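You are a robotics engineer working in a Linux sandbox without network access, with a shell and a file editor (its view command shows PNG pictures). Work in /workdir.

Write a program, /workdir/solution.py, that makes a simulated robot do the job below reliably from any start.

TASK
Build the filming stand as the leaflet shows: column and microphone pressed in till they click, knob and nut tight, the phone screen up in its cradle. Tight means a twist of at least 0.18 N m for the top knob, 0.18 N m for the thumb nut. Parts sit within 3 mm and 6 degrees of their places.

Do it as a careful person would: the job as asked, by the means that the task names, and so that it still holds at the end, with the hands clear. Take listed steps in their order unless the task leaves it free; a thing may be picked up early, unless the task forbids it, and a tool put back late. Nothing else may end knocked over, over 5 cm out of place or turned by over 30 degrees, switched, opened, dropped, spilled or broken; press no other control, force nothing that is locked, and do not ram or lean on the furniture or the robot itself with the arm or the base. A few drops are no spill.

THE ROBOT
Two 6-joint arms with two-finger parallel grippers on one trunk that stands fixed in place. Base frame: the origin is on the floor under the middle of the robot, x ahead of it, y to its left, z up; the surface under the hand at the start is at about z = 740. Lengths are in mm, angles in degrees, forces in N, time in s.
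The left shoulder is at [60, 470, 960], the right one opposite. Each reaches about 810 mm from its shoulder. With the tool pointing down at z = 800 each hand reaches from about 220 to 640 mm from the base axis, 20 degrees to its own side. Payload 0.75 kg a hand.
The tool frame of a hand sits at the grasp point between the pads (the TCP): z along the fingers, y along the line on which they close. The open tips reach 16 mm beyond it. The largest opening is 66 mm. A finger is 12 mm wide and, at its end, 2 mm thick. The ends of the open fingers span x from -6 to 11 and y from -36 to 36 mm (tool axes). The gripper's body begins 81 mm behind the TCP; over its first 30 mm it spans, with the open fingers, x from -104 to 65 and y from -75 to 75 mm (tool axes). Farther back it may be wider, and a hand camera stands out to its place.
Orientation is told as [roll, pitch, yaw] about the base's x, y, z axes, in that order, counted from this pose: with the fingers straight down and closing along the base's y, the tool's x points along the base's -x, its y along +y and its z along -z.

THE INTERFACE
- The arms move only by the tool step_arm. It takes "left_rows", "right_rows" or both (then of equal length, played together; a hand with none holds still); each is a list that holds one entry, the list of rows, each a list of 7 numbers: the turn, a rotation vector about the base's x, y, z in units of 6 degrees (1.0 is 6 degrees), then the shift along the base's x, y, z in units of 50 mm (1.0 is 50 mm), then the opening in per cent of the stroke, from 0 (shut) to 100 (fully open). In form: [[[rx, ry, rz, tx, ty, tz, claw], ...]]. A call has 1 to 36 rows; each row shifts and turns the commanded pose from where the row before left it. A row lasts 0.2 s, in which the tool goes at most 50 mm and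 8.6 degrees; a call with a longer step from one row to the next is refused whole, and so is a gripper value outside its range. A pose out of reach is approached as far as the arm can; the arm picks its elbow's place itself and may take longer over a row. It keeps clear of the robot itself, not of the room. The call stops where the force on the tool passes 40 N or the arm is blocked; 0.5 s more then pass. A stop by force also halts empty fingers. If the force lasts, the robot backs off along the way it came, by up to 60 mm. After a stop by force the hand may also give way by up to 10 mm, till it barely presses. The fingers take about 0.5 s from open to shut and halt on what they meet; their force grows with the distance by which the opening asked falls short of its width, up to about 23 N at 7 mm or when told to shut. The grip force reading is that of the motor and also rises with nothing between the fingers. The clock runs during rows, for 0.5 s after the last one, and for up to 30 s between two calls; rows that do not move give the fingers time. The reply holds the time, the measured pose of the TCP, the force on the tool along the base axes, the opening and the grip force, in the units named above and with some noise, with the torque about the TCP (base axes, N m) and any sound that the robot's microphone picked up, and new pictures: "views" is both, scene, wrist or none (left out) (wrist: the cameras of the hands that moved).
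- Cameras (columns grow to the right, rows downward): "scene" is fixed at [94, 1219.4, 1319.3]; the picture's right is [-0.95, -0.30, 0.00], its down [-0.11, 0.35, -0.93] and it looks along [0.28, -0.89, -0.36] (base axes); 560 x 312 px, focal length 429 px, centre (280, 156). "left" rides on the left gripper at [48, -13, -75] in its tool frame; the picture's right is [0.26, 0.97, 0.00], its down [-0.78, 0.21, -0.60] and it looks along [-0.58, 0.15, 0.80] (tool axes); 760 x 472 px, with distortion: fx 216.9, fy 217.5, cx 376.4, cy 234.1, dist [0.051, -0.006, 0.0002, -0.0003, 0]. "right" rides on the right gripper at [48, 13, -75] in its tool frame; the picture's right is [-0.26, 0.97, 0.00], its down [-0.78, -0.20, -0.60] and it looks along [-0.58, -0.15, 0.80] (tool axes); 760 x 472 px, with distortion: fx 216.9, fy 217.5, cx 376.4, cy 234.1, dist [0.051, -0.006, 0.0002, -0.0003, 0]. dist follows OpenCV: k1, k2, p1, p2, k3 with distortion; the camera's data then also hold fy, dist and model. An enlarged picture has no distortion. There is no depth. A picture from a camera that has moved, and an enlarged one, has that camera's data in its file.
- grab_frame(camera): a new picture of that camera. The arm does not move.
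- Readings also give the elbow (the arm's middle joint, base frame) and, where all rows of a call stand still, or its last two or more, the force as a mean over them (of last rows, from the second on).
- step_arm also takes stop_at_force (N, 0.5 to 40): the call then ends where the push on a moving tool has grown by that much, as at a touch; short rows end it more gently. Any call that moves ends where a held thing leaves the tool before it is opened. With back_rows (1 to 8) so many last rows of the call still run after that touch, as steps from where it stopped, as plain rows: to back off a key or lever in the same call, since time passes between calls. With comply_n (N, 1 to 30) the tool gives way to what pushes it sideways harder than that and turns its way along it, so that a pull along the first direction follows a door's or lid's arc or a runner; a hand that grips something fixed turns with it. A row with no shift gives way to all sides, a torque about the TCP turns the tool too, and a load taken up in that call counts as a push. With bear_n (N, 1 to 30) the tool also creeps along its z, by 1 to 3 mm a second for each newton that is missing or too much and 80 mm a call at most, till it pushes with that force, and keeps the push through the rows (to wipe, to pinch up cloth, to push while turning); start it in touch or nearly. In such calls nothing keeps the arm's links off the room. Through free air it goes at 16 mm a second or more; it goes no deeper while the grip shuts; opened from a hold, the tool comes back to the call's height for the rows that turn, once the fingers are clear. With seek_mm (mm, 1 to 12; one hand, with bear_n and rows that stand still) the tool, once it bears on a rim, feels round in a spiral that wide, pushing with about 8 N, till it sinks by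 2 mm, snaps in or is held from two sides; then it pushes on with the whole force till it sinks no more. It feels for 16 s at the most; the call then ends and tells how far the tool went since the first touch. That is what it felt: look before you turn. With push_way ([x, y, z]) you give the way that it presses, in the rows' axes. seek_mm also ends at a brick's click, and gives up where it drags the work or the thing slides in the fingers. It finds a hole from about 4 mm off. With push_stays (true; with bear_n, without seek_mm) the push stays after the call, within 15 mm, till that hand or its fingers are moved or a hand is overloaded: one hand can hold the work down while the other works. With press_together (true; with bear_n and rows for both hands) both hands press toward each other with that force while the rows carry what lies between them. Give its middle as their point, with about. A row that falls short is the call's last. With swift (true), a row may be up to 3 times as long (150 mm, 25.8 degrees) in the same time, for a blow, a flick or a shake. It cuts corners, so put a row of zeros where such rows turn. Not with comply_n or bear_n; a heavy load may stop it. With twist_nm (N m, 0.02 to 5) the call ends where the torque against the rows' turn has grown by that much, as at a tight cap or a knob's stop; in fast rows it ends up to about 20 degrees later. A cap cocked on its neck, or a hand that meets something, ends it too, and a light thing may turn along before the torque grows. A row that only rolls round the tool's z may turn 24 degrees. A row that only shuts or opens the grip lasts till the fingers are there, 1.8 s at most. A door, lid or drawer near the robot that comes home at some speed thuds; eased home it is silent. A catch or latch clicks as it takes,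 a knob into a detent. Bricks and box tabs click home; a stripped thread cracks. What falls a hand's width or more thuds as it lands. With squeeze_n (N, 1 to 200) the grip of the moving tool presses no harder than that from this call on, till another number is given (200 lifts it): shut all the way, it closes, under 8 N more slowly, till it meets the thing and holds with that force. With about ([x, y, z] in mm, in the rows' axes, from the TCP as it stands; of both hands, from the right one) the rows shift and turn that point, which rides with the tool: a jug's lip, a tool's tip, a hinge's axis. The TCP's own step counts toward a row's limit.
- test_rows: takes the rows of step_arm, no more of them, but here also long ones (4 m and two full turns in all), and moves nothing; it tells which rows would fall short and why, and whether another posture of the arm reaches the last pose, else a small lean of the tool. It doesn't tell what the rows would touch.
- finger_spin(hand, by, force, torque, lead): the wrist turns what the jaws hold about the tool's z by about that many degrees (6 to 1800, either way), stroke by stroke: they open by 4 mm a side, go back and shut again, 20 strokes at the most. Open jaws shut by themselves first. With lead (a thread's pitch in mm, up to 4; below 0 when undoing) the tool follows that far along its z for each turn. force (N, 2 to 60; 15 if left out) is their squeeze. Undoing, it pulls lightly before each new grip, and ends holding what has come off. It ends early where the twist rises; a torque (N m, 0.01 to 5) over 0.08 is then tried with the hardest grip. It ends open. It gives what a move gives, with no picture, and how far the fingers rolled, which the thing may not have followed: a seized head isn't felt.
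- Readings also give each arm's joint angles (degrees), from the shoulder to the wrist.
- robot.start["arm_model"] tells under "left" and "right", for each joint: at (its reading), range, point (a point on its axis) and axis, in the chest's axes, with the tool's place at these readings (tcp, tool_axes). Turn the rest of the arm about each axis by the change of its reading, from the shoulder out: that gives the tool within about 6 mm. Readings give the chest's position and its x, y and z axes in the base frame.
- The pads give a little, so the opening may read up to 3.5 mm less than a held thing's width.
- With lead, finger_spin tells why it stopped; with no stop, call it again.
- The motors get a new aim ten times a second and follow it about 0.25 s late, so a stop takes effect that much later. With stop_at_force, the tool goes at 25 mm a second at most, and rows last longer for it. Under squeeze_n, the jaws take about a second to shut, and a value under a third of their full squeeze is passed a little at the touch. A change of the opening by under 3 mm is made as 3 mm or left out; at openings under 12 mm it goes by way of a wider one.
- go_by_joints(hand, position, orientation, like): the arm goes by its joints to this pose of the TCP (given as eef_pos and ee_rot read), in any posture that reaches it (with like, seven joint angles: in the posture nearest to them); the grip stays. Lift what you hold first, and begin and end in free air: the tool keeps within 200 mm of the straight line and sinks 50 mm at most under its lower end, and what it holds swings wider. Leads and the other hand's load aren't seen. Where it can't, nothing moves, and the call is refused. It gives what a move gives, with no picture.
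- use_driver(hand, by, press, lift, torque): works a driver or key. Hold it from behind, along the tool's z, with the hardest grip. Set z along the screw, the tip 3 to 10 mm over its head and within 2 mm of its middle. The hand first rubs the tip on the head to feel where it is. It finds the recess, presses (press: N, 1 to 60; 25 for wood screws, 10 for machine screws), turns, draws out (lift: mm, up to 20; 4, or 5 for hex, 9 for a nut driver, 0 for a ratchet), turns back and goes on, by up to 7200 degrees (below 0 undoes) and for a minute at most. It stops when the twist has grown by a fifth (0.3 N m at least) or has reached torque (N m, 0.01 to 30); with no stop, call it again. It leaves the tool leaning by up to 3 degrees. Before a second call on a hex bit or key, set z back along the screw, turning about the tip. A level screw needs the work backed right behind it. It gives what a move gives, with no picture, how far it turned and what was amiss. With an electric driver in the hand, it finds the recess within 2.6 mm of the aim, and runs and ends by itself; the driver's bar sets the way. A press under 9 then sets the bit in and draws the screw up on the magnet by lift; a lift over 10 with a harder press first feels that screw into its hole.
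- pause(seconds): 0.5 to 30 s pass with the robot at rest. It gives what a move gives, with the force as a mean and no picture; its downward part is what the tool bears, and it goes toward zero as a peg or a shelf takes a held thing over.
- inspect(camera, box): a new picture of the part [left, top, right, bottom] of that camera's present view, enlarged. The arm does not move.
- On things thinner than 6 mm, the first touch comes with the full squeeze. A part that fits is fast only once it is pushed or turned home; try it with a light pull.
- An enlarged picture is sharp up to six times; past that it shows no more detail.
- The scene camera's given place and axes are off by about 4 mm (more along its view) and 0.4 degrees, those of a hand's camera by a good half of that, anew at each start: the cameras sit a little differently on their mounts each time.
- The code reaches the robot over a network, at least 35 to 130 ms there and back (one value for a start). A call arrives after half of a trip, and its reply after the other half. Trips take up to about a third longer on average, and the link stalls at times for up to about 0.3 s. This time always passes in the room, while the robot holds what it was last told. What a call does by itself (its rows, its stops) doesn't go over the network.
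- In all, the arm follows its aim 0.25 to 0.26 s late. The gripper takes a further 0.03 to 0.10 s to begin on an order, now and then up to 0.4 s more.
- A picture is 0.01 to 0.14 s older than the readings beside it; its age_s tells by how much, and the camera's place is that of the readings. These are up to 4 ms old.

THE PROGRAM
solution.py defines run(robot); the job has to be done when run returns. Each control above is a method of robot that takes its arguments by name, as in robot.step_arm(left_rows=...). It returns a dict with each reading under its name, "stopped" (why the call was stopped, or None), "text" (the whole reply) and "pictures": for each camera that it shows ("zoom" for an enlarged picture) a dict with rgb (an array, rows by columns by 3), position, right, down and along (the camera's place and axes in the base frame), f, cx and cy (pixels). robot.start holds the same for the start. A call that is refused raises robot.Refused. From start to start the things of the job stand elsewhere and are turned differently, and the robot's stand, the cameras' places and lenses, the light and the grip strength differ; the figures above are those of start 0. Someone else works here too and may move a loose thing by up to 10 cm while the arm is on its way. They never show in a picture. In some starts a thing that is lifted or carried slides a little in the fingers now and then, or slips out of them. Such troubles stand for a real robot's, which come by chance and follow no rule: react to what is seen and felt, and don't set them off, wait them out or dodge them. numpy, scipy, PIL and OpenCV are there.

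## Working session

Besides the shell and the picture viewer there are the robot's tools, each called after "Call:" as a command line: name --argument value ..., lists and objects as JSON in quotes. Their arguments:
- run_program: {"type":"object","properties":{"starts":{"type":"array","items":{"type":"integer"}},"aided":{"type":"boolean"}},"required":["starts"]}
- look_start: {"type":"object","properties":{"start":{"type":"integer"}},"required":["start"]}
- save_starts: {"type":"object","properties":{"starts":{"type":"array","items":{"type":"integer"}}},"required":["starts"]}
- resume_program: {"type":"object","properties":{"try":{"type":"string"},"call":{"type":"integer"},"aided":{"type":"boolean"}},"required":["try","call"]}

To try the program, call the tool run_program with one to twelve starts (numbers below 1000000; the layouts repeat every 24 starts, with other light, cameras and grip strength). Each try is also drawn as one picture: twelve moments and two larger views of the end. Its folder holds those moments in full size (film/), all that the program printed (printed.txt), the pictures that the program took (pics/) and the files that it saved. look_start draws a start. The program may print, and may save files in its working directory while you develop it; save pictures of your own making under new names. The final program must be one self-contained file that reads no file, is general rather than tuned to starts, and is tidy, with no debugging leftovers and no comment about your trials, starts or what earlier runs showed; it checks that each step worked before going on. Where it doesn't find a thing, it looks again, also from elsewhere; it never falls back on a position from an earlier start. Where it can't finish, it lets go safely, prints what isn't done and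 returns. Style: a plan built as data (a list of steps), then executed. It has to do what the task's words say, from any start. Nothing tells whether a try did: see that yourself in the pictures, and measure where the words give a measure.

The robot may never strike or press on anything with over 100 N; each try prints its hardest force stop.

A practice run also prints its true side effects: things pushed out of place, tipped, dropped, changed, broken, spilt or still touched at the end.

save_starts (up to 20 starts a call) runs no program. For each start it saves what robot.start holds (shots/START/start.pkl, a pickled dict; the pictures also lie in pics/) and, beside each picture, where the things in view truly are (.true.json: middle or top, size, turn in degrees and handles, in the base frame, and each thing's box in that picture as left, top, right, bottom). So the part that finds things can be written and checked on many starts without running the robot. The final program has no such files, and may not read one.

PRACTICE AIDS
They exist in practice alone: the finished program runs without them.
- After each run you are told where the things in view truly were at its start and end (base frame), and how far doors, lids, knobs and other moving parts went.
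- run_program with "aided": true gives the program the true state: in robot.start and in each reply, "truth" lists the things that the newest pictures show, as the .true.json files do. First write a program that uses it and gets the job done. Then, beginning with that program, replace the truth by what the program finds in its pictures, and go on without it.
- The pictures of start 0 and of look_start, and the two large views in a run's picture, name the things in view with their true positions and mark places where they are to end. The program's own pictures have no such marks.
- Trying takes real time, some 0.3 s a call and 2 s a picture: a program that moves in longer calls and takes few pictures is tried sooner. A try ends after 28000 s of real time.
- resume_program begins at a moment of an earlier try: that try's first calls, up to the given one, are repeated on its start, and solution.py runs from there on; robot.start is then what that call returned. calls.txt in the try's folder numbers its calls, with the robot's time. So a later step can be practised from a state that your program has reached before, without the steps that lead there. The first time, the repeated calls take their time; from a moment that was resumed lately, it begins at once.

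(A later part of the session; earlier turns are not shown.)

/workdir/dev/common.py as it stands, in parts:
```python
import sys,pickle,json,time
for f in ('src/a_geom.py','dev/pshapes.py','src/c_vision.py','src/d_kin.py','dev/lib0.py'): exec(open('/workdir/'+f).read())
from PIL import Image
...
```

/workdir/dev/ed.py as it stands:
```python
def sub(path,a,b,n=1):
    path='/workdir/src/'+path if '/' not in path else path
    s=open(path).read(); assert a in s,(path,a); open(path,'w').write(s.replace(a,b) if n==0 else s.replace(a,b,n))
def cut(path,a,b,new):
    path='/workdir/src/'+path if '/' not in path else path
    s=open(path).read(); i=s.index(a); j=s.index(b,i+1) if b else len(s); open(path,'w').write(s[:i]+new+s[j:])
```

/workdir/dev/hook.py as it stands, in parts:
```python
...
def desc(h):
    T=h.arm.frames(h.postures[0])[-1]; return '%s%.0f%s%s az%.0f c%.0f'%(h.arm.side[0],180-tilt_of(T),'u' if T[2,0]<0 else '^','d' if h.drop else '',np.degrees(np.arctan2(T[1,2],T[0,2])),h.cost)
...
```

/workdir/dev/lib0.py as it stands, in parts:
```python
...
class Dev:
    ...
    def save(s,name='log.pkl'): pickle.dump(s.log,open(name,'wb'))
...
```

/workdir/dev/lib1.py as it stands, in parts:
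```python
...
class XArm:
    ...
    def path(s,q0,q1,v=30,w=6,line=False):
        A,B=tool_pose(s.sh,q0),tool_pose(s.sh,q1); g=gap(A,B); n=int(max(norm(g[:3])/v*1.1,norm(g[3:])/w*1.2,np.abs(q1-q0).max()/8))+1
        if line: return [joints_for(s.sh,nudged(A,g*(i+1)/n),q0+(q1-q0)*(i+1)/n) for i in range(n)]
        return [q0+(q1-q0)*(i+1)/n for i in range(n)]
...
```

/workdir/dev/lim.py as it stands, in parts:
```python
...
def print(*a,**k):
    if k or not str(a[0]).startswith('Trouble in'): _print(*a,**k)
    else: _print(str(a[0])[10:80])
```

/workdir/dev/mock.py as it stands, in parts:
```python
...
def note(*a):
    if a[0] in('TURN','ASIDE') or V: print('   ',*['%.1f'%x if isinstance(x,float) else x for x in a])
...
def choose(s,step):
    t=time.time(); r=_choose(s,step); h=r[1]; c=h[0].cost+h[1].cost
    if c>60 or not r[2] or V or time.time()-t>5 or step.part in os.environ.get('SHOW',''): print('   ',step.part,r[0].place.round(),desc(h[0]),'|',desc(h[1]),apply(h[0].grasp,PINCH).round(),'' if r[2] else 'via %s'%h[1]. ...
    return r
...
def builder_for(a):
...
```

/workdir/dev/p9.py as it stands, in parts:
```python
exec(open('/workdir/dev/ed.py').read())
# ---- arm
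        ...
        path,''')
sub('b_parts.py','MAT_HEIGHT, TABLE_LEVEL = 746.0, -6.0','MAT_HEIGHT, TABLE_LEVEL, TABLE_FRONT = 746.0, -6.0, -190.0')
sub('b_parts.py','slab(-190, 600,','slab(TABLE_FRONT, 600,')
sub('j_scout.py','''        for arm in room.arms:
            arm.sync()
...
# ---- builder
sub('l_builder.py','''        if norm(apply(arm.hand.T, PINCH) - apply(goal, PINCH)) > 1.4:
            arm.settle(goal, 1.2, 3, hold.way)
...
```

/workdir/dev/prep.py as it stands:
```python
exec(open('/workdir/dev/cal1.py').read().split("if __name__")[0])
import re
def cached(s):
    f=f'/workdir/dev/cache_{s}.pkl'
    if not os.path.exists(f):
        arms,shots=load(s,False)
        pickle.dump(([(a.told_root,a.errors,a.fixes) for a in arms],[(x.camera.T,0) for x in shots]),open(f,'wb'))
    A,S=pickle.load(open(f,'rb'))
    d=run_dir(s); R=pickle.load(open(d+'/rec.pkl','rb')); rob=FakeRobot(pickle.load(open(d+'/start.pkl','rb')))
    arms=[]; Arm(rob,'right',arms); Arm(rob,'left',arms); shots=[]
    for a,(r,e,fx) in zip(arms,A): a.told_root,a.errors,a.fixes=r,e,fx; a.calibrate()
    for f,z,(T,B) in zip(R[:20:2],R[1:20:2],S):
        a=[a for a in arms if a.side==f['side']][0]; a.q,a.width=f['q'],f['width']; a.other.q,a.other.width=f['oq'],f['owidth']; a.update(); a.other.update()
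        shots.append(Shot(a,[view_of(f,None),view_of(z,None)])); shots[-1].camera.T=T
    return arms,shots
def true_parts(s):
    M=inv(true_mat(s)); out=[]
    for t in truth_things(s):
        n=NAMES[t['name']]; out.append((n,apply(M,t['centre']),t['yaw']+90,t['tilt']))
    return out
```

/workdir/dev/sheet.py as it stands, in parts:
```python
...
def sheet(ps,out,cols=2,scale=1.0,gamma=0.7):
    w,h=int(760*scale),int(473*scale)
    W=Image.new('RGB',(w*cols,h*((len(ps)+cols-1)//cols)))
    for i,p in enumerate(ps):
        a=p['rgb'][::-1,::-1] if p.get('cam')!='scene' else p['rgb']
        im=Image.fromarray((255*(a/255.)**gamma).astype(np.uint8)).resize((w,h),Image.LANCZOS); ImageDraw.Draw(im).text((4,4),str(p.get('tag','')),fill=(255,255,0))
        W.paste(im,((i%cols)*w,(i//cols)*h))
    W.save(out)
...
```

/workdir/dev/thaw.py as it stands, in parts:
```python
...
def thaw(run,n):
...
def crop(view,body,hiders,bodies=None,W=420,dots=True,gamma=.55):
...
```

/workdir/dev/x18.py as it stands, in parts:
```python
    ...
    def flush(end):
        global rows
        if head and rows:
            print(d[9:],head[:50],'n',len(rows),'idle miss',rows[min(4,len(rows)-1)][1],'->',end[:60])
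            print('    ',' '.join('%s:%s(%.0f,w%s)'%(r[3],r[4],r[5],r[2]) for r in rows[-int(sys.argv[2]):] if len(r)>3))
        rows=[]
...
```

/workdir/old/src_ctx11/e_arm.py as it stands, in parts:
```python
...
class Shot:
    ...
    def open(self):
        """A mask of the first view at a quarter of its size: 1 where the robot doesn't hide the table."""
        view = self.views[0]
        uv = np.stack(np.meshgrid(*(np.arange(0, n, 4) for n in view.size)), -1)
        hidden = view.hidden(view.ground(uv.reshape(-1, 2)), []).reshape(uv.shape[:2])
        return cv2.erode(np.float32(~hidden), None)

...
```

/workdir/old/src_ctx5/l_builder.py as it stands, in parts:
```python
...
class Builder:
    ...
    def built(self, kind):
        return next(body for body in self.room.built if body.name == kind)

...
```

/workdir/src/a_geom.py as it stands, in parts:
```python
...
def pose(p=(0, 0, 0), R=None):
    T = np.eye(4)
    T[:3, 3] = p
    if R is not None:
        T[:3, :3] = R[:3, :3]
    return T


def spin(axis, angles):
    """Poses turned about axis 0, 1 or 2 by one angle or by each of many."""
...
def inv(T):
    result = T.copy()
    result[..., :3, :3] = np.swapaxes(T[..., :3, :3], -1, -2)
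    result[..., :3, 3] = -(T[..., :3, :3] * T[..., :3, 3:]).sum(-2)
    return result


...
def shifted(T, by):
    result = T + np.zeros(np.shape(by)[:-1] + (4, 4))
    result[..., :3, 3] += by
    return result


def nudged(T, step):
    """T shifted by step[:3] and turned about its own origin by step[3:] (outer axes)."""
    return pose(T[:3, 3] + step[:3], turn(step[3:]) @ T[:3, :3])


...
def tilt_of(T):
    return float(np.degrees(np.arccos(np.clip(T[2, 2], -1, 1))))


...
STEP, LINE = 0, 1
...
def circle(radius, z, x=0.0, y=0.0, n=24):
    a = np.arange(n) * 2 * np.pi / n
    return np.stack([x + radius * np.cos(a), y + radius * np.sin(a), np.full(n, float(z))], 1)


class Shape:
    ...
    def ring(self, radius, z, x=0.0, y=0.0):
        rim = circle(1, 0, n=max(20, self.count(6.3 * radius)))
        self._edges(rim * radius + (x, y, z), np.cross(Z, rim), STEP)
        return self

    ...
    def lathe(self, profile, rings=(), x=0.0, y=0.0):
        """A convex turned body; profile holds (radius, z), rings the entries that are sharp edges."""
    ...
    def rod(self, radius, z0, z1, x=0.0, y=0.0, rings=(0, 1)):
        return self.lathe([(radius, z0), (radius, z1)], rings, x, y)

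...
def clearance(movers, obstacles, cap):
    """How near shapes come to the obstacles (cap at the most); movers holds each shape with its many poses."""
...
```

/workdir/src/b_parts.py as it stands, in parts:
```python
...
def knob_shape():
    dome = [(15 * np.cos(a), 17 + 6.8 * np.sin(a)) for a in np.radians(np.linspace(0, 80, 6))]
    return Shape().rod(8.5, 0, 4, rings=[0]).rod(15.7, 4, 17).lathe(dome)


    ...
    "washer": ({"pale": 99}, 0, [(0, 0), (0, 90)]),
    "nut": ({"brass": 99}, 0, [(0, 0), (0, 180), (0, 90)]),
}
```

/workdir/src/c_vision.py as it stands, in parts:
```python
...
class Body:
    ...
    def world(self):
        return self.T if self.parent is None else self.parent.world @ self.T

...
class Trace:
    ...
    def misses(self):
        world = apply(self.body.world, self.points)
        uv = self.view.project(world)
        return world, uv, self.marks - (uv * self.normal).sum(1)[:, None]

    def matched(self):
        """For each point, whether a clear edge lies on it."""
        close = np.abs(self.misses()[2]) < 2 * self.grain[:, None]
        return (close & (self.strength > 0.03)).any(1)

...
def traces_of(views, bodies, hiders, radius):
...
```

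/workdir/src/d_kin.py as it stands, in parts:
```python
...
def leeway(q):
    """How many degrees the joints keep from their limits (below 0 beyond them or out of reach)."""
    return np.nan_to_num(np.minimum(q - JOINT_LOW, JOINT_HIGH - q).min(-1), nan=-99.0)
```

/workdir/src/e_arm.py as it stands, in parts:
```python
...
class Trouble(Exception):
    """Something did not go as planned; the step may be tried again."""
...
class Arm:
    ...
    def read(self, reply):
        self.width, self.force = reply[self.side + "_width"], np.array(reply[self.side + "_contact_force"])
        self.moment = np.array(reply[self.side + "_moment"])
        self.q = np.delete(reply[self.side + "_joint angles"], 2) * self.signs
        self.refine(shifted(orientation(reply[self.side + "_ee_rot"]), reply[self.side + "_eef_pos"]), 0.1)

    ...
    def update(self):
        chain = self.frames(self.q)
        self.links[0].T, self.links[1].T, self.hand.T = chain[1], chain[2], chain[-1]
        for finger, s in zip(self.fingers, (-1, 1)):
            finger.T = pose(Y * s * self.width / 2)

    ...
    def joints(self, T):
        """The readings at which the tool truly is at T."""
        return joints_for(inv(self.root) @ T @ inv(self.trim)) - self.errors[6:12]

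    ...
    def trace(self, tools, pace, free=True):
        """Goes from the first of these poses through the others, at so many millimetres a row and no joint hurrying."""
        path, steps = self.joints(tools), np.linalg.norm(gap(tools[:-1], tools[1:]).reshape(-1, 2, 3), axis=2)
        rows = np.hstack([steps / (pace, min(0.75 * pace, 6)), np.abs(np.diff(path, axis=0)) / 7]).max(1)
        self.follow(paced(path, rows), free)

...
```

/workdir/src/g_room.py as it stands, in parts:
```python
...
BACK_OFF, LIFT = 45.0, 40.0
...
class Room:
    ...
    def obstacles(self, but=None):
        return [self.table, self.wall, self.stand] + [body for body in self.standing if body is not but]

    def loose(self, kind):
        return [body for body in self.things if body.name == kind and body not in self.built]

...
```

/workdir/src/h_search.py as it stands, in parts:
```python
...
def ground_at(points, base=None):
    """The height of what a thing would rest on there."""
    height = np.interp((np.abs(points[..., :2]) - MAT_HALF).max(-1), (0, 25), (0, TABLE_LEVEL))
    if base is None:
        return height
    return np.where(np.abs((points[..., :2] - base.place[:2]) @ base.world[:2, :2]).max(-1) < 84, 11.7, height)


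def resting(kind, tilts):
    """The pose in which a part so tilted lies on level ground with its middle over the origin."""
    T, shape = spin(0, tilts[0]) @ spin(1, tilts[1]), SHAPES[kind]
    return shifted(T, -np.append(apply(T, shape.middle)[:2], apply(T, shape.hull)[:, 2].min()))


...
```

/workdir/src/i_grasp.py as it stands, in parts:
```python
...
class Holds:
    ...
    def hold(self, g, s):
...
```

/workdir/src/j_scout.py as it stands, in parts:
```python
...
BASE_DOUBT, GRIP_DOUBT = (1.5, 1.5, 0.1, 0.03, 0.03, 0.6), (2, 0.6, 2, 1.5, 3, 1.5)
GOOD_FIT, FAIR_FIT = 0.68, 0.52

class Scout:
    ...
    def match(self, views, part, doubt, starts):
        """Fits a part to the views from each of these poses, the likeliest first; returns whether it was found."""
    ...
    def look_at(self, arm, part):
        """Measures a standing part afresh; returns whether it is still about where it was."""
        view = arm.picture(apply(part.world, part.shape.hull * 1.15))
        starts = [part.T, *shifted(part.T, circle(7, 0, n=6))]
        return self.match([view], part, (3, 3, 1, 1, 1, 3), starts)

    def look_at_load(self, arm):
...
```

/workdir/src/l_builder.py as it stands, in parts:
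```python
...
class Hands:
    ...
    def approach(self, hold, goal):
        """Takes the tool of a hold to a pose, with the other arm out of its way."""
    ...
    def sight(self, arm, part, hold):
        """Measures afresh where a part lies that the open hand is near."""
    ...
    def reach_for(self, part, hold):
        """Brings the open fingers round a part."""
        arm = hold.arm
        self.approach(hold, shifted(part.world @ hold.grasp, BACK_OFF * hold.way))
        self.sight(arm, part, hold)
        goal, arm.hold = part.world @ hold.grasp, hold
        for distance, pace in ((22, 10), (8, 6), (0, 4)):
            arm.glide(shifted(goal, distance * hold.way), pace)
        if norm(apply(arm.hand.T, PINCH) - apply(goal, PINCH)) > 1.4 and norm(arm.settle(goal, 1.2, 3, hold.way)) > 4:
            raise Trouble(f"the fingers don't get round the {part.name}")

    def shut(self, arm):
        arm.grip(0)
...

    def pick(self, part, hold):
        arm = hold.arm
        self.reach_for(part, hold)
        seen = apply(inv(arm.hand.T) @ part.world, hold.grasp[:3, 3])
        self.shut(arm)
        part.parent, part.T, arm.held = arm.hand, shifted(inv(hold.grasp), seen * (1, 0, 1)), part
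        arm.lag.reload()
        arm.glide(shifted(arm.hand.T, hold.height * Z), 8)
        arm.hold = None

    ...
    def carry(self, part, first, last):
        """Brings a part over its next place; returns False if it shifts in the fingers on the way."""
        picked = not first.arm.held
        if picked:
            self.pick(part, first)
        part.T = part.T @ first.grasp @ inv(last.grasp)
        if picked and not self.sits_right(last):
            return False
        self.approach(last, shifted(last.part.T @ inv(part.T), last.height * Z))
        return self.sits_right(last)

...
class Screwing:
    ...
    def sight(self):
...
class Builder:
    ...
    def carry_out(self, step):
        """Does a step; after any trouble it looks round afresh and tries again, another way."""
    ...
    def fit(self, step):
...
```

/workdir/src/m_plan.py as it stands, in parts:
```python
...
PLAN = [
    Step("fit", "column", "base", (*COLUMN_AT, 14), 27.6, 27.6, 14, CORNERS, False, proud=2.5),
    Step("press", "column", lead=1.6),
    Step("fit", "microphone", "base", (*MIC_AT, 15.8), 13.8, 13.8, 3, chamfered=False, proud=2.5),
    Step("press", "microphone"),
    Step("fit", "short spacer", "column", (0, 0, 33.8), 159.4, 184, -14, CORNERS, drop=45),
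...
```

```bash
cd /workdir && cat > dev/flip.py <<'E'
# flip.py KIND STEP "tilts" N : a part dropped at random places, lying in another way
import sys
args=sys.argv[1:]; sys.argv=sys.argv[:1]
exec(open('/workdir/dev/mock.py').read())
kind,k,tilts,N=args[0],int(args[1]),eval(args[2]),int(args[3]); rng=np.random.default_rng(int(args[4]) if len(args)>4 else 0)
runs=sorted(os.path.basename(d) for d in glob.glob('/workdir/runs/037_*'))
for i in range(N):
    a=runs[i%len(runs)]; b,_=builder_for(f'{a}:{k}'); M.update(b=b,t=0,calls=0); p=b.room.loose(kind)[0]
    while True:
        xy=np.array([rng.uniform(-150,130),rng.uniform(-420,420),0.]); xy[2]=ground_at(xy,b.room.built[0])
        T=shifted(spin(2,rng.uniform(0,360))@resting(kind,tilts),xy)
        if clearance([(p.shape,shifted(T,3*Z)[None])],b.room.obstacles(p),5)[0]>2: break
    p.T=T; b.foreseen=True; t0=time.time(); print('==',a,xy.round())
    try: b.carry_out(PLAN[k]); print('    OK %.0fs'%(time.time()-t0))
    except Trouble as e: print('    GAVE UP',e,'%.0fs'%(time.time()-t0))
    sys.stdout.flush()
E
(OMP_NUM_THREADS=1 timeout 550 python3 dev/flip.py nut 15 "(0,180)" 12 > /tmp/f1.txt 2>&1 &) ; OMP_NUM_THREADS=1 timeout 550 python3 dev/flip.py nut 15 "(0,90)" 12 > /tmp/f2.txt 2>&1; sleep 20; cat /tmp/f1.txt /tmp/f2.txt | cut -c1-150
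```

```text
== 037_start340 [  28. -193.    0.]
    nut [  28. -193.   16.] r5^ az95 c28 | r85u az80 c10 [ 0.  0. 10.] via [  40. -105.  131.] 10s
    OK 12s
== 037_start341 [-145.  263.    0.]
    nut [-145.  263.   16.] l5^ az-101 c28 | l85u az-80 c10 [ 0.  0. 10.] via [ 43. 102. 132.] 7s
    OK 9s
== 037_start342 [ 20. 193.   0.]
    nut [ 20. 193.  16.] l5^ az-104 c28 | l85u az-80 c10 [ 0. -0. 10.] via [ 39. 103. 131.] 8s
    OK 10s
== 037_start343 [112. 265.   0.]
Trouble in 'fit nut': no hand can bring the nut to its place
    STOCK
Trouble in 'fit nut': no hand can bring the nut to its place
    STOCK
Trouble in 'fit nut': no hand can bring the nut to its place
    STOCK
Trouble in 'fit nut': no hand can bring the nut to its place
    STOCK
Trouble in 'fit nut': no hand can bring the nut to its place
    STOCK
Trouble in 'fit nut': no hand can bring the nut to its place
    GAVE UP 'fit nut' failed again and again 25s
== 037_start344 [  90. -392.    0.]
    nut [  90. -392.   16.] r5^ az103 c28 | r85u az100 c10 [ 0.  0. 10.] via [ -5.  -7. 222.] 5s
    OK 6s
== 037_start346 [-101.  305.    0.]
    nut [-101.  305.   16.] l5^ az-105 c28 | l85u az-80 c12 [ 0. -0. 10.] via [ 41. 103. 132.] 9s
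    OK 12s
== 037_start340 [  28. -193.    0.]
    OK 1s
== 037_start341 [-145.  263.    0.]
    OK 4s
== 037_start342 [ 20. 193.   0.]
    OK 2s
== 037_start343 [112. 265.   0.]
    nut [104. 265.  13.] l50u az1 c0 | l51u az-112 c12 [ 0.  0. 10.] via [-56. 127.  13.] 5s
    OK 8s
== 037_start344 [  90. -392.    0.]
    OK 1s
== 037_start346 [-101.  305.    0.]
    nut [-93. 307.  13.] l5^ az15 c31 | l85u az-91 c12 [ 0.  0. 10.]  5s
    OK 6s
== 037_start347 [-66. -65.  12.]
    nut [-74. -66.  24.] r10u az10 c105 | r100u az80 c13 [ 0.  0. 13.]  1s
    close travel right 1.1
    OK 4s
== 037_start348 [-115.  143.    0.]
    OK 1s
== 037_start349 [125. 156.   0.]
Trouble in 'fit nut': no hand can bring the nut to its place
    STOCK
Trouble in 'fit nut': no hand can bring the nut to its place
    STOCK
Trouble in 'fit nut': no hand can bring the nut to its place
    STOCK
Trouble in 'fit nut': no hand can bring the nut to its place
    STOCK
Trouble in 'fit nut': no hand can bring the nut to its place
    STOCK
Trouble in 'fit nut': no hand can bring the nut to its place
    GAVE UP 'fit nut' failed again and again 13s
== 037_start353 [-14. 327.   0.]
    OK 1s
== 037_start354 [-50.  60.  12.]
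    nut [-46.  53.  24.] l60u az-64 c15 | l30^ az-20 c1 [ 0.  0. 10.] via [-90. 120.   0.] 2s
    OK 4s
== 037_start358 [  16. -136.    0.]
Trouble in 'fit nut': no hand can bring the nut to its place
    STOCK
Trouble in 'fit nut': no hand can bring the nut to its place
    STOCK
Trouble in 'fit nut': no hand can bring the nut to its place
    STOCK
Trouble in 'fit nut': no hand can bring the nut to its place
    STOCK
Trouble in 'fit nut': no hand can bring the nut to its place
    STOCK
Trouble in 'fit nut': no hand can bring the nut to its place
    GAVE UP 'fit nut' failed again and again 46s
```

```bash
cd /workdir && cat /tmp/f1.txt | tail -5; ps aux | grep flip | head -3
```

```text
    STOCK
Trouble in 'fit nut': no hand can bring the nut to its place
    STOCK
Trouble in 'fit nut': no hand can bring the nut to its place
    GAVE UP 'fit nut' failed again and again 48s
agent    16539  0.0  0.0   7696  3196 ?        S    22:55   0:00 timeout 550 python3 dev/flip.py nut 15 (0,180) 12
agent    16563  0.0  0.0   4320  2656 ?        S    22:57   0:00 grep flip
```

```bash
cd /workdir && cat > dev/x42.py <<'E'
exec(open('/workdir/dev/thaw.py').read())
import re
for log in sorted(glob.glob('/workdir/runs/03[1-7]_*/log.txt')):
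    run=log.split('/')[-2]
    for l in open(log):
        m=re.search(r'fit(\d+) look_at x\d+  ?(nut|knob) ',l)
        if not m or not os.path.exists(f'/workdir/runs/{run}/fits/{m[1]}.pkl'): continue
        d=thaw(run,int(m[1])); p=d['bodies'][0]; out=[]
        r=fit(d['views'],d['bodies'],d['free'],d['hiders'],d['radii'],d['priors']); s,c=r[p]; out.append(c*(2-1/max(s,.01))); a=r[p]
        p.T=p.T@pose((0,0,{'nut':19.5,'knob':21}[m[2]]),spin(0,180))
        r=fit(d['views'],d['bodies'],d['free'],d['hiders'],d['radii'],{}); s,c=r[p]; out.append(c*(2-1/max(s,.01)))
        print(run,m[1],m[2],'%.2f/%d %.2f/%d'%(*a,*r[p]),np.round(out),'FLIP' if out[1]>out[0] else '')
E
OMP_NUM_THREADS=1 python3 dev/x42.py; cat /tmp/f1.txt | grep -v "STOCK\|^Trouble" | cut -c1-150 | tail -16
```

```text
031_start0 076 knob 0.94/200 0.57/181 [187.  42.] 
031_start0 116 nut 0.90/189 0.53/140 [169.  17.] 
031_start1 060 knob 0.96/133 0.63/134 [128.  56.] 
031_start1 100 nut 0.99/183 0.62/175 [181.  69.] 
031_start13 068 knob 0.93/201 0.57/176 [185.  44.] 
031_start2 050 knob 0.94/198 0.62/198 [186.  77.] 
031_start2 096 nut 0.99/207 0.62/164 [205.  65.] 
031_start3 055 knob 0.96/219 0.64/193 [210.  86.] 
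031_start3 090 nut 0.95/175 0.59/165 [165.  50.] 
031_start4 067 knob 0.90/198 0.66/206 [176.  99.] 
031_start4 109 nut 0.98/201 0.62/164 [196.  63.] 
031_start5 060 knob 0.92/199 0.71/225 [182. 134.] 
031_start6 056 knob 0.94/200 0.63/198 [187.  82.] 
031_start6 098 nut 0.96/199 0.63/166 [190.  69.] 
031_start7 065 knob 0.91/169 0.68/168 [153.  88.] 
031_start7 100 nut 0.96/171 0.57/155 [163.  36.] 
031_start8 058 knob 0.93/200 0.56/179 [186.  37.] 
031_start8 099 nut 0.96/203 0.58/147 [195.  41.] 
031_start9 056 knob 0.92/203 0.72/222 [186. 134.] 
031_start9 095 nut 0.98/184 0.65/182 [180.  84.] 
032_start10 049 knob 0.92/196 0.57/179 [178.  43.] 
032_start10 090 nut 0.93/190 0.51/135 [175.   7.] 
032_start14 053 knob 0.95/127 0.61/127 [121.  47.] 
032_start14 089 nut 0.94/130 0.55/131 [122.  22.] 
032_start15 053 knob 0.94/207 0.77/236 [194. 165.] 
032_start15 101 nut 0.98/197 0.62/166 [192.  64.] 
032_start16 059 knob 0.94/207 0.60/188 [193.  65.] 
032_start16 101 nut 0.97/201 0.58/153 [195.  43.] 
032_start17 056 knob 0.95/201 0.81/259 [191. 197.] FLIP
032_start17 096 nut 0.91/187 0.63/165 [168.  68.] 
032_start19 056 knob 0.95/205 0.64/203 [194.  87.] 
032_start19 101 nut 0.99/207 0.61/161 [205.  60.] 
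032_start20 053 knob 0.93/198 0.69/219 [184. 120.] 
032_start20 094 nut 0.99/206 0.61/161 [204.  59.] 
032_start21 056 knob 0.94/131 0.62/131 [123.  50.] 
032_start21 092 nut 0.93/129 0.50/121 [119.   2.] 
036_start23 069 knob 0.91/197 0.65/205 [178.  95.] 
036_start23 105 nut 0.98/201 0.68/179 [197.  95.] 
036_start312 054 knob 0.93/198 0.55/177 [183.  34.] 
036_start312 094 nut 0.98/202 0.59/154 [197.  47.] 
036_start316 057 knob 0.93/205 0.64/198 [189.  85.] 
036_start316 094 nut 0.97/199 0.58/153 [193.  42.] 
036_start321 048 knob 0.93/207 0.62/191 [192.  72.] 
036_start321 084 nut 0.96/186 0.62/172 [178.  65.] 
036_start325 064 knob 0.92/202 0.76/235 [184. 159.] 
036_start325 113 nut 0.98/209 0.55/140 [204.  27.] 
036_start330 069 knob 0.93/202 0.60/188 [187.  63.] 
036_start330 105 nut 0.88/182 0.51/135 [158.   5.] 
036_start333 056 knob 0.93/128 0.64/135 [118.  59.] 
036_start333 095 nut 0.91/130 0.53/126 [117.  12.] 
036_start334 060 knob 0.95/203 0.68/220 [192. 118.] 
036_start334 109 nut 0.96/203 0.58/150 [195.  40.] 
036_start339 053 knob 0.94/216 0.63/190 [203.  78.] 
036_start339 091 nut 0.90/166 0.54/151 [147.  21.] 
036_start999989 054 knob 0.89/187 0.60/194 [165.  67.] 
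036_start999989 104 nut 0.97/204 0.56/145 [198.  30.] 
037_start340 057 knob 0.92/203 0.67/209 [186. 108.] 
037_start340 096 nut 0.98/202 0.60/160 [198.  55.] 
037_start341 071 knob 0.89/191 0.58/188 [167.  54.] 
037_start341 123 nut 0.94/199 0.55/140 [186.  24.] 
037_start342 057 knob 0.90/193 0.58/181 [172.  49.] 
037_start342 096 nut 0.95/195 0.59/154 [184.  46.] 
037_start343 062 knob 0.95/212 0.65/202 [202.  93.] 
037_start343 100 nut 0.96/170 0.55/151 [163.  28.] 
037_start344 061 knob 0.92/196 0.58/187 [180.  53.] 
037_start344 103 nut 0.98/208 0.60/149 [203.  48.] 
037_start346 072 knob 0.92/198 0.62/195 [180.  78.] 
037_start346 114 nut 0.97/198 0.58/152 [192.  40.] 
037_start347 062 knob 0.94/168 0.65/158 [157.  72.] 
037_start347 098 nut 0.98/182 0.62/174 [179.  68.] 
037_start347 100 nut 0.94/164 0.54/146 [153.  21.] 
037_start348 055 knob 0.91/201 0.62/191 [181.  72.] 
037_start348 093 nut 0.96/157 0.55/141 [150.  26.] 
037_start348 098 nut 0.87/161 0.85/237 [137. 195.] FLIP
037_start348 104 nut 0.88/162 0.82/229 [139. 179.] FLIP
037_start348 105 nut 0.81/160 0.81/216 [122. 164.] FLIP
037_start349 055 knob 0.93/199 0.71/222 [184. 133.] 
037_start349 103 nut 0.98/138 0.55/127 [135.  21.] 
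037_start349 106 nut 0.95/136 0.63/148 [129.  60.] 
037_start349 107 nut 0.96/206 0.64/163 [198.  71.] 
037_start353 052 knob 0.93/198 0.59/190 [183.  60.] 
037_start353 098 nut 0.98/203 0.62/162 [199.  63.] 
037_start354 063 knob 0.93/203 0.66/205 [187.  98.] 
037_start354 101 nut 0.93/192 0.63/165 [177.  67.] 
037_start358 062 knob 0.95/207 0.57/183 [197.  46.] 
037_start358 104 nut 0.98/206 0.59/154 [202.  47.] 
    OK 10s
== 037_start343 [112. 265.   0.]
    GAVE UP 'fit nut' failed again and again 25s
== 037_start344 [  90. -392.    0.]
    nut [  90. -392.   16.] r5^ az103 c28 | r85u az100 c10 [ 0.  0. 10.] via [ -5.  -7. 222.] 5s
    OK 6s
== 037_start346 [-101.  305.    0.]
    nut [-101.  305.   16.] l5^ az-105 c28 | l85u az-80 c12 [ 0. -0. 10.] via [ 41. 103. 132.] 9s
    OK 12s
== 037_start347 [-66. -65.  12.]
    GAVE UP 'fit nut' failed again and again 48s
== 037_start348 [-115.  143.    0.]
    nut [-115.  143.   16.] l5^ az43 c28 | l85u az-80 c13 [ 0.  0. 10.] via [ 43. 102. 131.] 12s
    OK 15s
== 037_start349 [125. 156.   0.]
    GAVE UP 'fit nut' failed again and again 11s
```

```bash
cd /workdir && for f in runs/03[1-7]_*/log.txt; do awk -v R=$(basename $(dirname $f)) '/choose =====/{p=$5" "$6} /TROUBLE/{if ($0 ~ /left the tool|slipped|not where|nowhere/) print R, p, substr($0,12,60)}' $f; done | sort -k2,2 | cut -c1-110; cat > dev/x43.py <<'E'
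exec(open('/workdir/dev/thaw.py').read())
ims=[]
for run,n in (('032_start17',56),('032_start15',53),('031_start0',76),('036_start325',64)):
    d=thaw(run,n); p=d['bodies'][0]
    r=fit(d['views'],d['bodies'],d['free'],d['hiders'],d['radii'],d['priors'])
    ims.append(crop(d['views'][0],p,d['hiders'],W=380,dots=False,gamma=.45))
Image.fromarray(np.hstack(ims)).save('/workdir/dev/sheet.png')
E
python3 dev/x43.py
```

```text
032_start11  TROUBLE the short spacer is not where it was
036_start323  TROUBLE the right arm was stopped (stopped in row 7 (right h
031_start8 boom [-12. TROUBLE the boom is not where it was
032_start17 boom [ TROUBLE the left arm was stopped (stopped in row 6 (left han
036_start316 boom [-75. TROUBLE the right arm was stopped (stopped in row 6 (right h
037_start340 boom [-12. TROUBLE the boom is not where it was
037_start341 boom [-10. TROUBLE the left arm was stopped (stopped in row 7 (left han
031_start13 column [ TROUBLE the right arm was stopped (stopped in row 7 (right h
031_start4 column [ TROUBLE the right arm was stopped (stopped in row 6 (right h
031_start1 cradle [-51. TROUBLE the cradle is nowhere to be seen
031_start1 cradle [-51. TROUBLE the cradle is nowhere to be seen
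031_start1 cradle [-51. TROUBLE the cradle is nowhere to be seen
031_start1 cradle [-51. TROUBLE the cradle is nowhere to be seen
031_start1 cradle [-51. TROUBLE the cradle is nowhere to be seen
031_start1 cradle [-51. TROUBLE the left arm was stopped (stopped in row 3 (left han
032_start15 cradle [-121. TROUBLE the left arm was stopped (stopped in row 5 (left han
036_start339 cradle [-100. TROUBLE the left arm was stopped (stopped in row 7 (left han
037_start342 cradle [-127. TROUBLE the left arm was stopped (stopped in row 7 (left han
037_start344 cradle [-99. TROUBLE the left arm was stopped (stopped in row 5 (left han
031_start6 knob [ TROUBLE the left arm was stopped (stopped in row 27 (left ha
031_start0 lamp [-119. TROUBLE the lamp is not where it was
031_start13 lamp [ TROUBLE the right arm was stopped (stopped in row 7 (right h
031_start5 lamp [ TROUBLE the lamp is nowhere to be seen
031_start5 lamp [ TROUBLE the lamp is nowhere to be seen
031_start5 lamp [ TROUBLE the lamp is nowhere to be seen
031_start5 lamp [ TROUBLE the lamp is nowhere to be seen
031_start5 lamp [ TROUBLE the lamp is nowhere to be seen
031_start5 lamp [ TROUBLE the left arm was stopped (stopped in row 12 (left ha
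031_start6 lamp [ TROUBLE the right arm was stopped (stopped in row 7 (right h
032_start16 lamp [ TROUBLE the lamp is not where it was
037_start343 lamp [ TROUBLE the right arm was stopped (stopped in row 7 (right h
037_start344 lamp [-121. TROUBLE the lamp is not where it was
037_start346 lamp [-31. TROUBLE the lamp is not where it was
037_start358 lamp [ TROUBLE the right arm was stopped (stopped in row 5 (right h
031_start13 long spacer TROUBLE the left arm was stopped (stopped in row 5 (left han
037_start344 long spacer TROUBLE the left arm was stopped (stopped in row 6 (left han
036_start339 microphone [ TROUBLE the microphone is not where it was
031_start1 nut [ TROUBLE the right arm was stopped (stopped in row 19 (right 
031_start4 nut [ TROUBLE the right arm was stopped (stopped in row 18 (right 
031_start9 nut [ TROUBLE the right arm was stopped (stopped in row 12 (right 
037_start347 nut [-129. TROUBLE the right arm was stopped (stopped in row 5 (right h
037_start348 nut [ TROUBLE the nut is not where it was
037_start348 nut [ TROUBLE the nut is nowhere to be seen
037_start348 nut [ TROUBLE the right arm was stopped (stopped in row 9 (right h
037_start354 nut [ TROUBLE the nut is not where it was
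036_start312 phone [-197. TROUBLE the right arm was stopped (stopped in row 22 (right 
036_start325 phone [ TROUBLE the right arm was stopped (stopped in row 11 (right 
036_start339 phone [ TROUBLE the right arm was stopped (stopped in row 10 (right 
036_start325 short spacer TROUBLE the short spacer is not where it was
031_start2 weight [ TROUBLE the right arm was stopped (stopped in row 4 (right h
031_start4 weight [ TROUBLE the right arm was stopped (stopped in row 7 (right h
036_start334 weight [ TROUBLE the right arm was stopped (stopped in row 7 (right h
037_start341 weight [ TROUBLE the right arm was stopped (stopped in row 7 (right h
037_start341 weight [ TROUBLE the weight is not where it was
037_start353 weight [ TROUBLE the right arm was stopped (stopped in row 5 (right h
037_start353 weight [ TROUBLE the right arm was stopped (stopped in row 6 (right h
032_start19 yoke [112. TROUBLE the yoke is not where it was
032_start20 yoke [148. TROUBLE the left arm was stopped (stopped in row 6 (left han
036_start323 yoke [112. TROUBLE the yoke has slipped
036_start325 yoke [ TROUBLE the yoke is not where it was
```

View /workdir/dev/sheet.png

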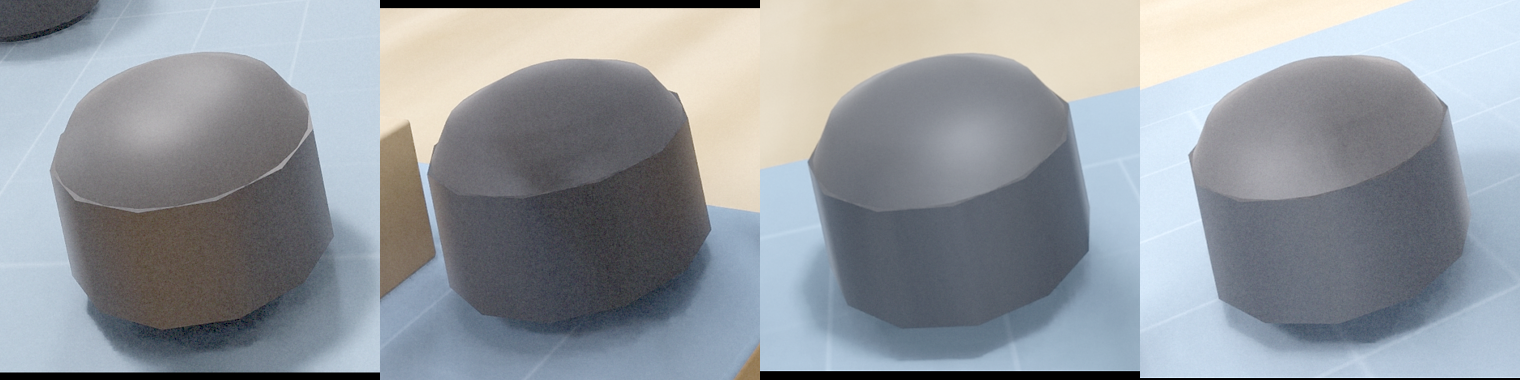

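```bash
cd /workdir && cp -r src old/src_ctx12 && python3 - <<'E'
exec(open('/workdir/dev/ed.py').read())
sub('b_parts.py','''    return Shape().rod(8.5, 0, 4, rings=[0]).rod(15.7, 4, 17).lathe(dome)''','''    return Shape().rod(8.5, 0, 4).rod(15.7, 4, 17).lathe(dome).ring(4.1, 0)''',1)
sub('c_vision.py','''    def matched(self):
        """For each point, whether a clear edge lies on it."""
        close = np.abs(self.misses()[2]) < 2 * self.grain[:, None]
        return (close & (self.strength > 0.03)).any(1)''','''    def matched(self, least=0.03):
        """For each point, whether an edge of at least this strength lies on it."""
        close = np.abs(self.misses()[2]) < 2 * self.grain[:, None]
        return (close & (self.strength > least)).any(1)''',1)
E
cat > dev/x42.py <<'E'
exec(open('/workdir/dev/thaw.py').read())
import re
def ev(d,p):
    T=traces_of(d['views'],[p],d['hiders'],1)
    return np.array([(2*np.concatenate([t.matched(l) for t in T])-1).sum() for l in (.03,.06,.1,.15)])
R={}
for log in sorted(glob.glob('/workdir/runs/%s_*/log.txt'%sys.argv[1])):
    run=log.split('/')[-2]
    for l in open(log):
        m=re.search(r'fit(\d+) look_at x\d+  ?(?:LOST )?(nut|knob) ',l)
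        if not m or not os.path.exists(f'/workdir/runs/{run}/fits/{m[1]}.pkl'): continue
        d=thaw(run,int(m[1])); p=d['bodies'][0]
        fit(d['views'],d['bodies'],d['free'],d['hiders'],d['radii'],d['priors']); a=ev(d,p); t=tilt_of(p.T)
        p.T=p.T@pose((0,0,{'nut':19.5,'knob':21}[m[2]]),spin(0,180))
        fit(d['views'],d['bodies'],d['free'],d['hiders'],d['radii'],{}); b=ev(d,p)
        R.setdefault(m[2],[]).append(b-a)
        if (b-a).max()>-50 or len(sys.argv)>2: print(run,m[1],m[2],round(t),a,b,b-a)
for k,v in R.items(): print(k,np.median(v,0))
E
OMP_NUM_THREADS=1 python3 dev/x42.py "03[1-7]"
```

```text
032_start15 053 knob 0 [194 182 138  92] [167  53 -17 -81] [ -27 -129 -155 -173]
032_start17 056 knob 0 [183 179 175 161] [166  -4 -28 -42] [ -17 -183 -203 -203]
037_start348 098 nut 1 [135 129 103  61] [195 169 163 119] [60 40 60 58]
037_start348 104 nut 0 [136 130 124 124] [181 169 163 159] [45 39 39 35]
037_start348 105 nut 1 [122 114 102  56] [164 160 148  76] [42 46 46 20]
knob [-134. -168. -187. -191.]
nut [-134. -148. -149. -152.]
```

```bash
cd /workdir && python3 - <<'E'
exec(open('/workdir/dev/ed.py').read())
sub('b_parts.py','''    "nut": ({"brass": 99}, 0, [(0, 0), (0, 180), (0, 90)]),
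}''','''    "nut": ({"brass": 99}, 0, [(0, 0), (0, 180), (0, 90)]),
}
# Parts that look much alike either way up, with the heights of their bodies' middles
TWO_FACED = {"knob": 10.5, "nut": 9.75}''',1)
sub('j_scout.py','''GOOD_FIT, FAIR_FIT = 0.68, 0.52''','''LOOSE_DOUBT = (3, 3, 1, 1, 1, 3)
GOOD_FIT, FAIR_FIT = 0.68, 0.52''',1)
sub('j_scout.py','''        starts = [part.T, *shifted(part.T, circle(7, 0, n=6))]
        return self.match([view], part, (3, 3, 1, 1, 1, 3), starts)
''','''        found = self.match([view], part, LOOSE_DOUBT, [part.T, *shifted(part.T, circle(7, 0, n=6))])
        if found and part.name in TWO_FACED:
            self.tell_ends_apart(view, part)
        return found

    def tell_ends_apart(self, view, part):
        """Takes a part to lie that way round in which more of its edges show clearly and fewer are missing."""
        def evidence(T):
            part.T = T
            traces = traces_of([view], [part], self.room.things, 1)
            return sum((2 * trace.matched(0.06) - 1).sum() for trace in traces)

        believed, part.T = part.T, part.T @ pose(2 * TWO_FACED[part.name] * Z, spin(0, 180))
        fit([view], [part], {part: LOOSE_DOUBT}, self.room.things)
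        note("ENDS", part.name, tilt_of(believed), [evidence(T) for T in (believed, part.T)])
        part.T = max((believed, part.T), key=evidence)
''',1)
sub('l_builder.py','''        """Brings the open fingers round a part."""
        arm = hold.arm
        self.approach(hold, shifted(part.world @ hold.grasp, BACK_OFF * hold.way))
        self.sight(arm, part, hold)
        goal''','''        """Brings the open fingers round a part; returns False if it proves to lie the other way round."""
        arm = hold.arm
        self.approach(hold, shifted(part.world @ hold.grasp, BACK_OFF * hold.way))
        self.sight(arm, part, hold)
        if part.world[:3, 2] @ hold.part.T[:3, 2] < 0:
            return False
        goal''',1)
sub('l_builder.py','''            raise Trouble(f"the fingers don't get round the {part.name}")
''','''            raise Trouble(f"the fingers don't get round the {part.name}")
        return True
''',1)
sub('l_builder.py','''    def pick(self, part, hold):
        arm = hold.arm
        self.reach_for(part, hold)
        seen''','''    def pick(self, part, hold):
        """Lifts a part that the open fingers are round."""
        arm = hold.arm
        seen''',1)
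sub('l_builder.py','''        """Brings a part over its next place; returns False if it shifts in the fingers on the way."""
        picked = not first.arm.held
        if picked:
            self.pick(part, first)
''','''        """Brings a part over its next place; returns False if it lies otherwise than the holds have it."""
        picked = not first.arm.held
        if picked:
            if not self.reach_for(part, first):
                return False
            self.pick(part, first)
''',1)
E
grep -n "reach_for\|\.pick(" src/*.py dev/mock.py dev/hook.py; cat build.sh
```

```text
src/l_builder.py:34:    def reach_for(self, part, hold):
src/l_builder.py:88:            if not self.reach_for(part, first):
src/l_builder.py:90:            self.pick(part, first)
src/l_builder.py:128:        self.reach_for(part, hold)
src/l_builder.py:447:        hands.reach_for(part, hold)
#!/bin/bash
# usage: build.sh [extra files]
cd /workdir; python3 - "$@" <<'PY'
import sys,glob
open('solution.py','w').write('\n\n'.join(open(f).read().rstrip('\n')+'\n' for f in sorted(glob.glob('src/*.py'))+sys.argv[1:]))
PY
python3 -m py_compile solution.py && wc -l solution.py
```

```bash
cd /workdir && cat src/d_kin.py && cat > dev/x44.py <<'E'
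import sys; sys.argv=sys.argv[:1]
exec(open('/workdir/dev/mock.py').read())
b,_=builder_for('037_start348:15'); M.update(b=b); p=b.room.loose('nut')[0]; p.T=pose((77,-220,-5))
part,(f,l),fin=b.choose(PLAN[15]); print(desc(f),desc(l)); print(l.postures.round())
a=l.arm
for d in ([0,0,0,0,0,0],[-.5,.2,-2.9,-.2,-4.5,.1],[-.5,.2,-2.9,-.2,4.5,.1]):
    T=nudged(inv(l.grasp),np.array(d,float)); g=shifted(l.part.T@inv(T),l.height*Z); q=a.joints(g); print(q.round(),leeway(q))
E
OMP_NUM_THREADS=1 python3 dev/x44.py
```

```text
# ---------------------------------------------------------------------------
# Kinematics of one arm, from its shoulder: waist, shoulder, elbow, forearm roll, wrist pitch, wrist roll
# ---------------------------------------------------------------------------
UPPER_ARM, FOREARM, HAND = np.array([60.0, 0.0, 300.0]), 300.0, 199.7
JOINT_AXES, JOINT_OFFSETS = (2, 1, 1, 0, 1, 0), (0 * X, 0 * X, UPPER_ARM, 0 * X, FOREARM * X, 0 * X)
TOOL = pose(HAND * X, spin(1, 90))
JOINT_LOW = np.array([-120, -80, 26, -160, 14, -167])
JOINT_HIGH = np.array([120, 68.5, 168, 160, 108, 167])


def frames(q):
    """The frames of the six joints, then that of the tool, for one posture or many."""
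    angles = np.asarray(q, float) - (0, 0, 90, 0, 0, 0)
    T, result = np.eye(4), []
    for i, (axis, offset) in enumerate(zip(JOINT_AXES, JOINT_OFFSETS)):
        T = T @ shifted(spin(axis, angles[..., i]), offset)
        result.append(T)
    return result + [T @ TOOL]


def tool_pose(q):
    return frames(q)[-1]


def jacobian(q):
    """The tool's step (mm, degrees) for a degree of each joint."""
    *joints, tool = frames(q)
    axes = np.array([T[:3, axis] for T, axis in zip(joints, JOINT_AXES)])
    levers = tool[:3, 3] - np.array([T[:3, 3] for T in joints])
    return np.vstack([np.radians(np.cross(axes, levers)).T, axes.T])


def weighing(q):
    """The torque (N m) on each joint from a newton that hangs at the elbow, at the wrist and at the tool."""
    chain = frames(q)
    levers = [[(np.cross(Z, chain[k][..., :3, 3] - T[..., :3, 3]) * T[..., :3, axis]).sum(-1) * (j < k)
               for k in (2, 4, 6)] for j, (T, axis) in enumerate(zip(chain, JOINT_AXES))]
    return np.moveaxis(np.array(levers), (0, 1), (-2, -1)) / 1000


def joints_for(T):
    """Joint angles that put the tool at T (NaN out of reach), elbow up and wrist bent forward."""
    wrist = T[..., :3, 3] - HAND * T[..., :3, 2]
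    upper, span = norm(UPPER_ARM), np.linalg.norm(wrist, axis=-1)
    span = np.where((span > 60) & (span < upper + FOREARM), span, np.nan)
    rise = np.arcsin(wrist[..., 2] / span)
    lean = 90 - np.degrees(rise + np.arccos((upper ** 2 + span ** 2 - FOREARM ** 2) / (2 * upper * span)))
    droop = np.degrees(np.arccos((FOREARM ** 2 + span ** 2 - upper ** 2) / (2 * FOREARM * span)) - rise)
    waist = np.degrees(np.arctan2(wrist[..., 1], wrist[..., 0]))
    shoulder = lean - np.degrees(np.arctan2(UPPER_ARM[0], UPPER_ARM[2]))
    W = spin(1, -droop) @ spin(2, -waist) @ T @ spin(1, -90)
    roll, pitch, twirl = np.degrees([np.arctan2(W[..., 1, 0], -W[..., 2, 0]), np.arccos(W[..., 0, 0].clip(-1, 1)),
                                     np.arctan2(W[..., 0, 1], W[..., 0, 2])])
    return np.stack([waist, shoulder, droop + 90 - shoulder, roll, pitch, twirl], -1)


def paced(path, rows):
    """The postures, a row each, along a path whose pieces are to take so many rows."""
    clock = np.concatenate([[0], np.cumsum(np.nan_to_num(rows) + 1e-4)])
    ticks = np.linspace(0, clock[-1], int(clock[-1]) + 2)[1:]
    return np.stack([np.interp(ticks, clock, joint) for joint in path.T], 1)


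def leeway(q):
    """How many degrees the joints keep from their limits (below 0 beyond them or out of reach)."""
    return np.nan_to_num(np.minimum(q - JOINT_LOW, JOINT_HIGH - q).min(-1), nan=-99.0)
r35u az130 c20 r35u az28 c0
[[ 52.  41.  46. -19.  59.  26.]
 [ 51.  39.  48. -14.  57.  17.]
 [ 49.  39.  49.  -9.  55.   8.]
 [ 48.  38.  50.  -3.  55.  -2.]
 [ 48.  39.  46.  -3.  58.  -2.]
 [ 48.  40.  41.  -3.  63.  -2.]
 [ 48.  38.  50.  -3.  55.  -2.]
 [ 48.  38.  49.  -3.  56.  -2.]
 [ 48.  37.  49.  -3.  57.  -2.]
 [ 48.  36.  48.  -3.  58.  -2.]
 [ 48.  35.  47.  -3.  61.  -2.]]
[48. 40. 41. -3. 63. -2.] 14.594529572247552
[48. 49. 23. -4. 76. -1.] -3.4371215542468114
[48. 35. 51. -3. 52. -2.] 25.202649360224264
```

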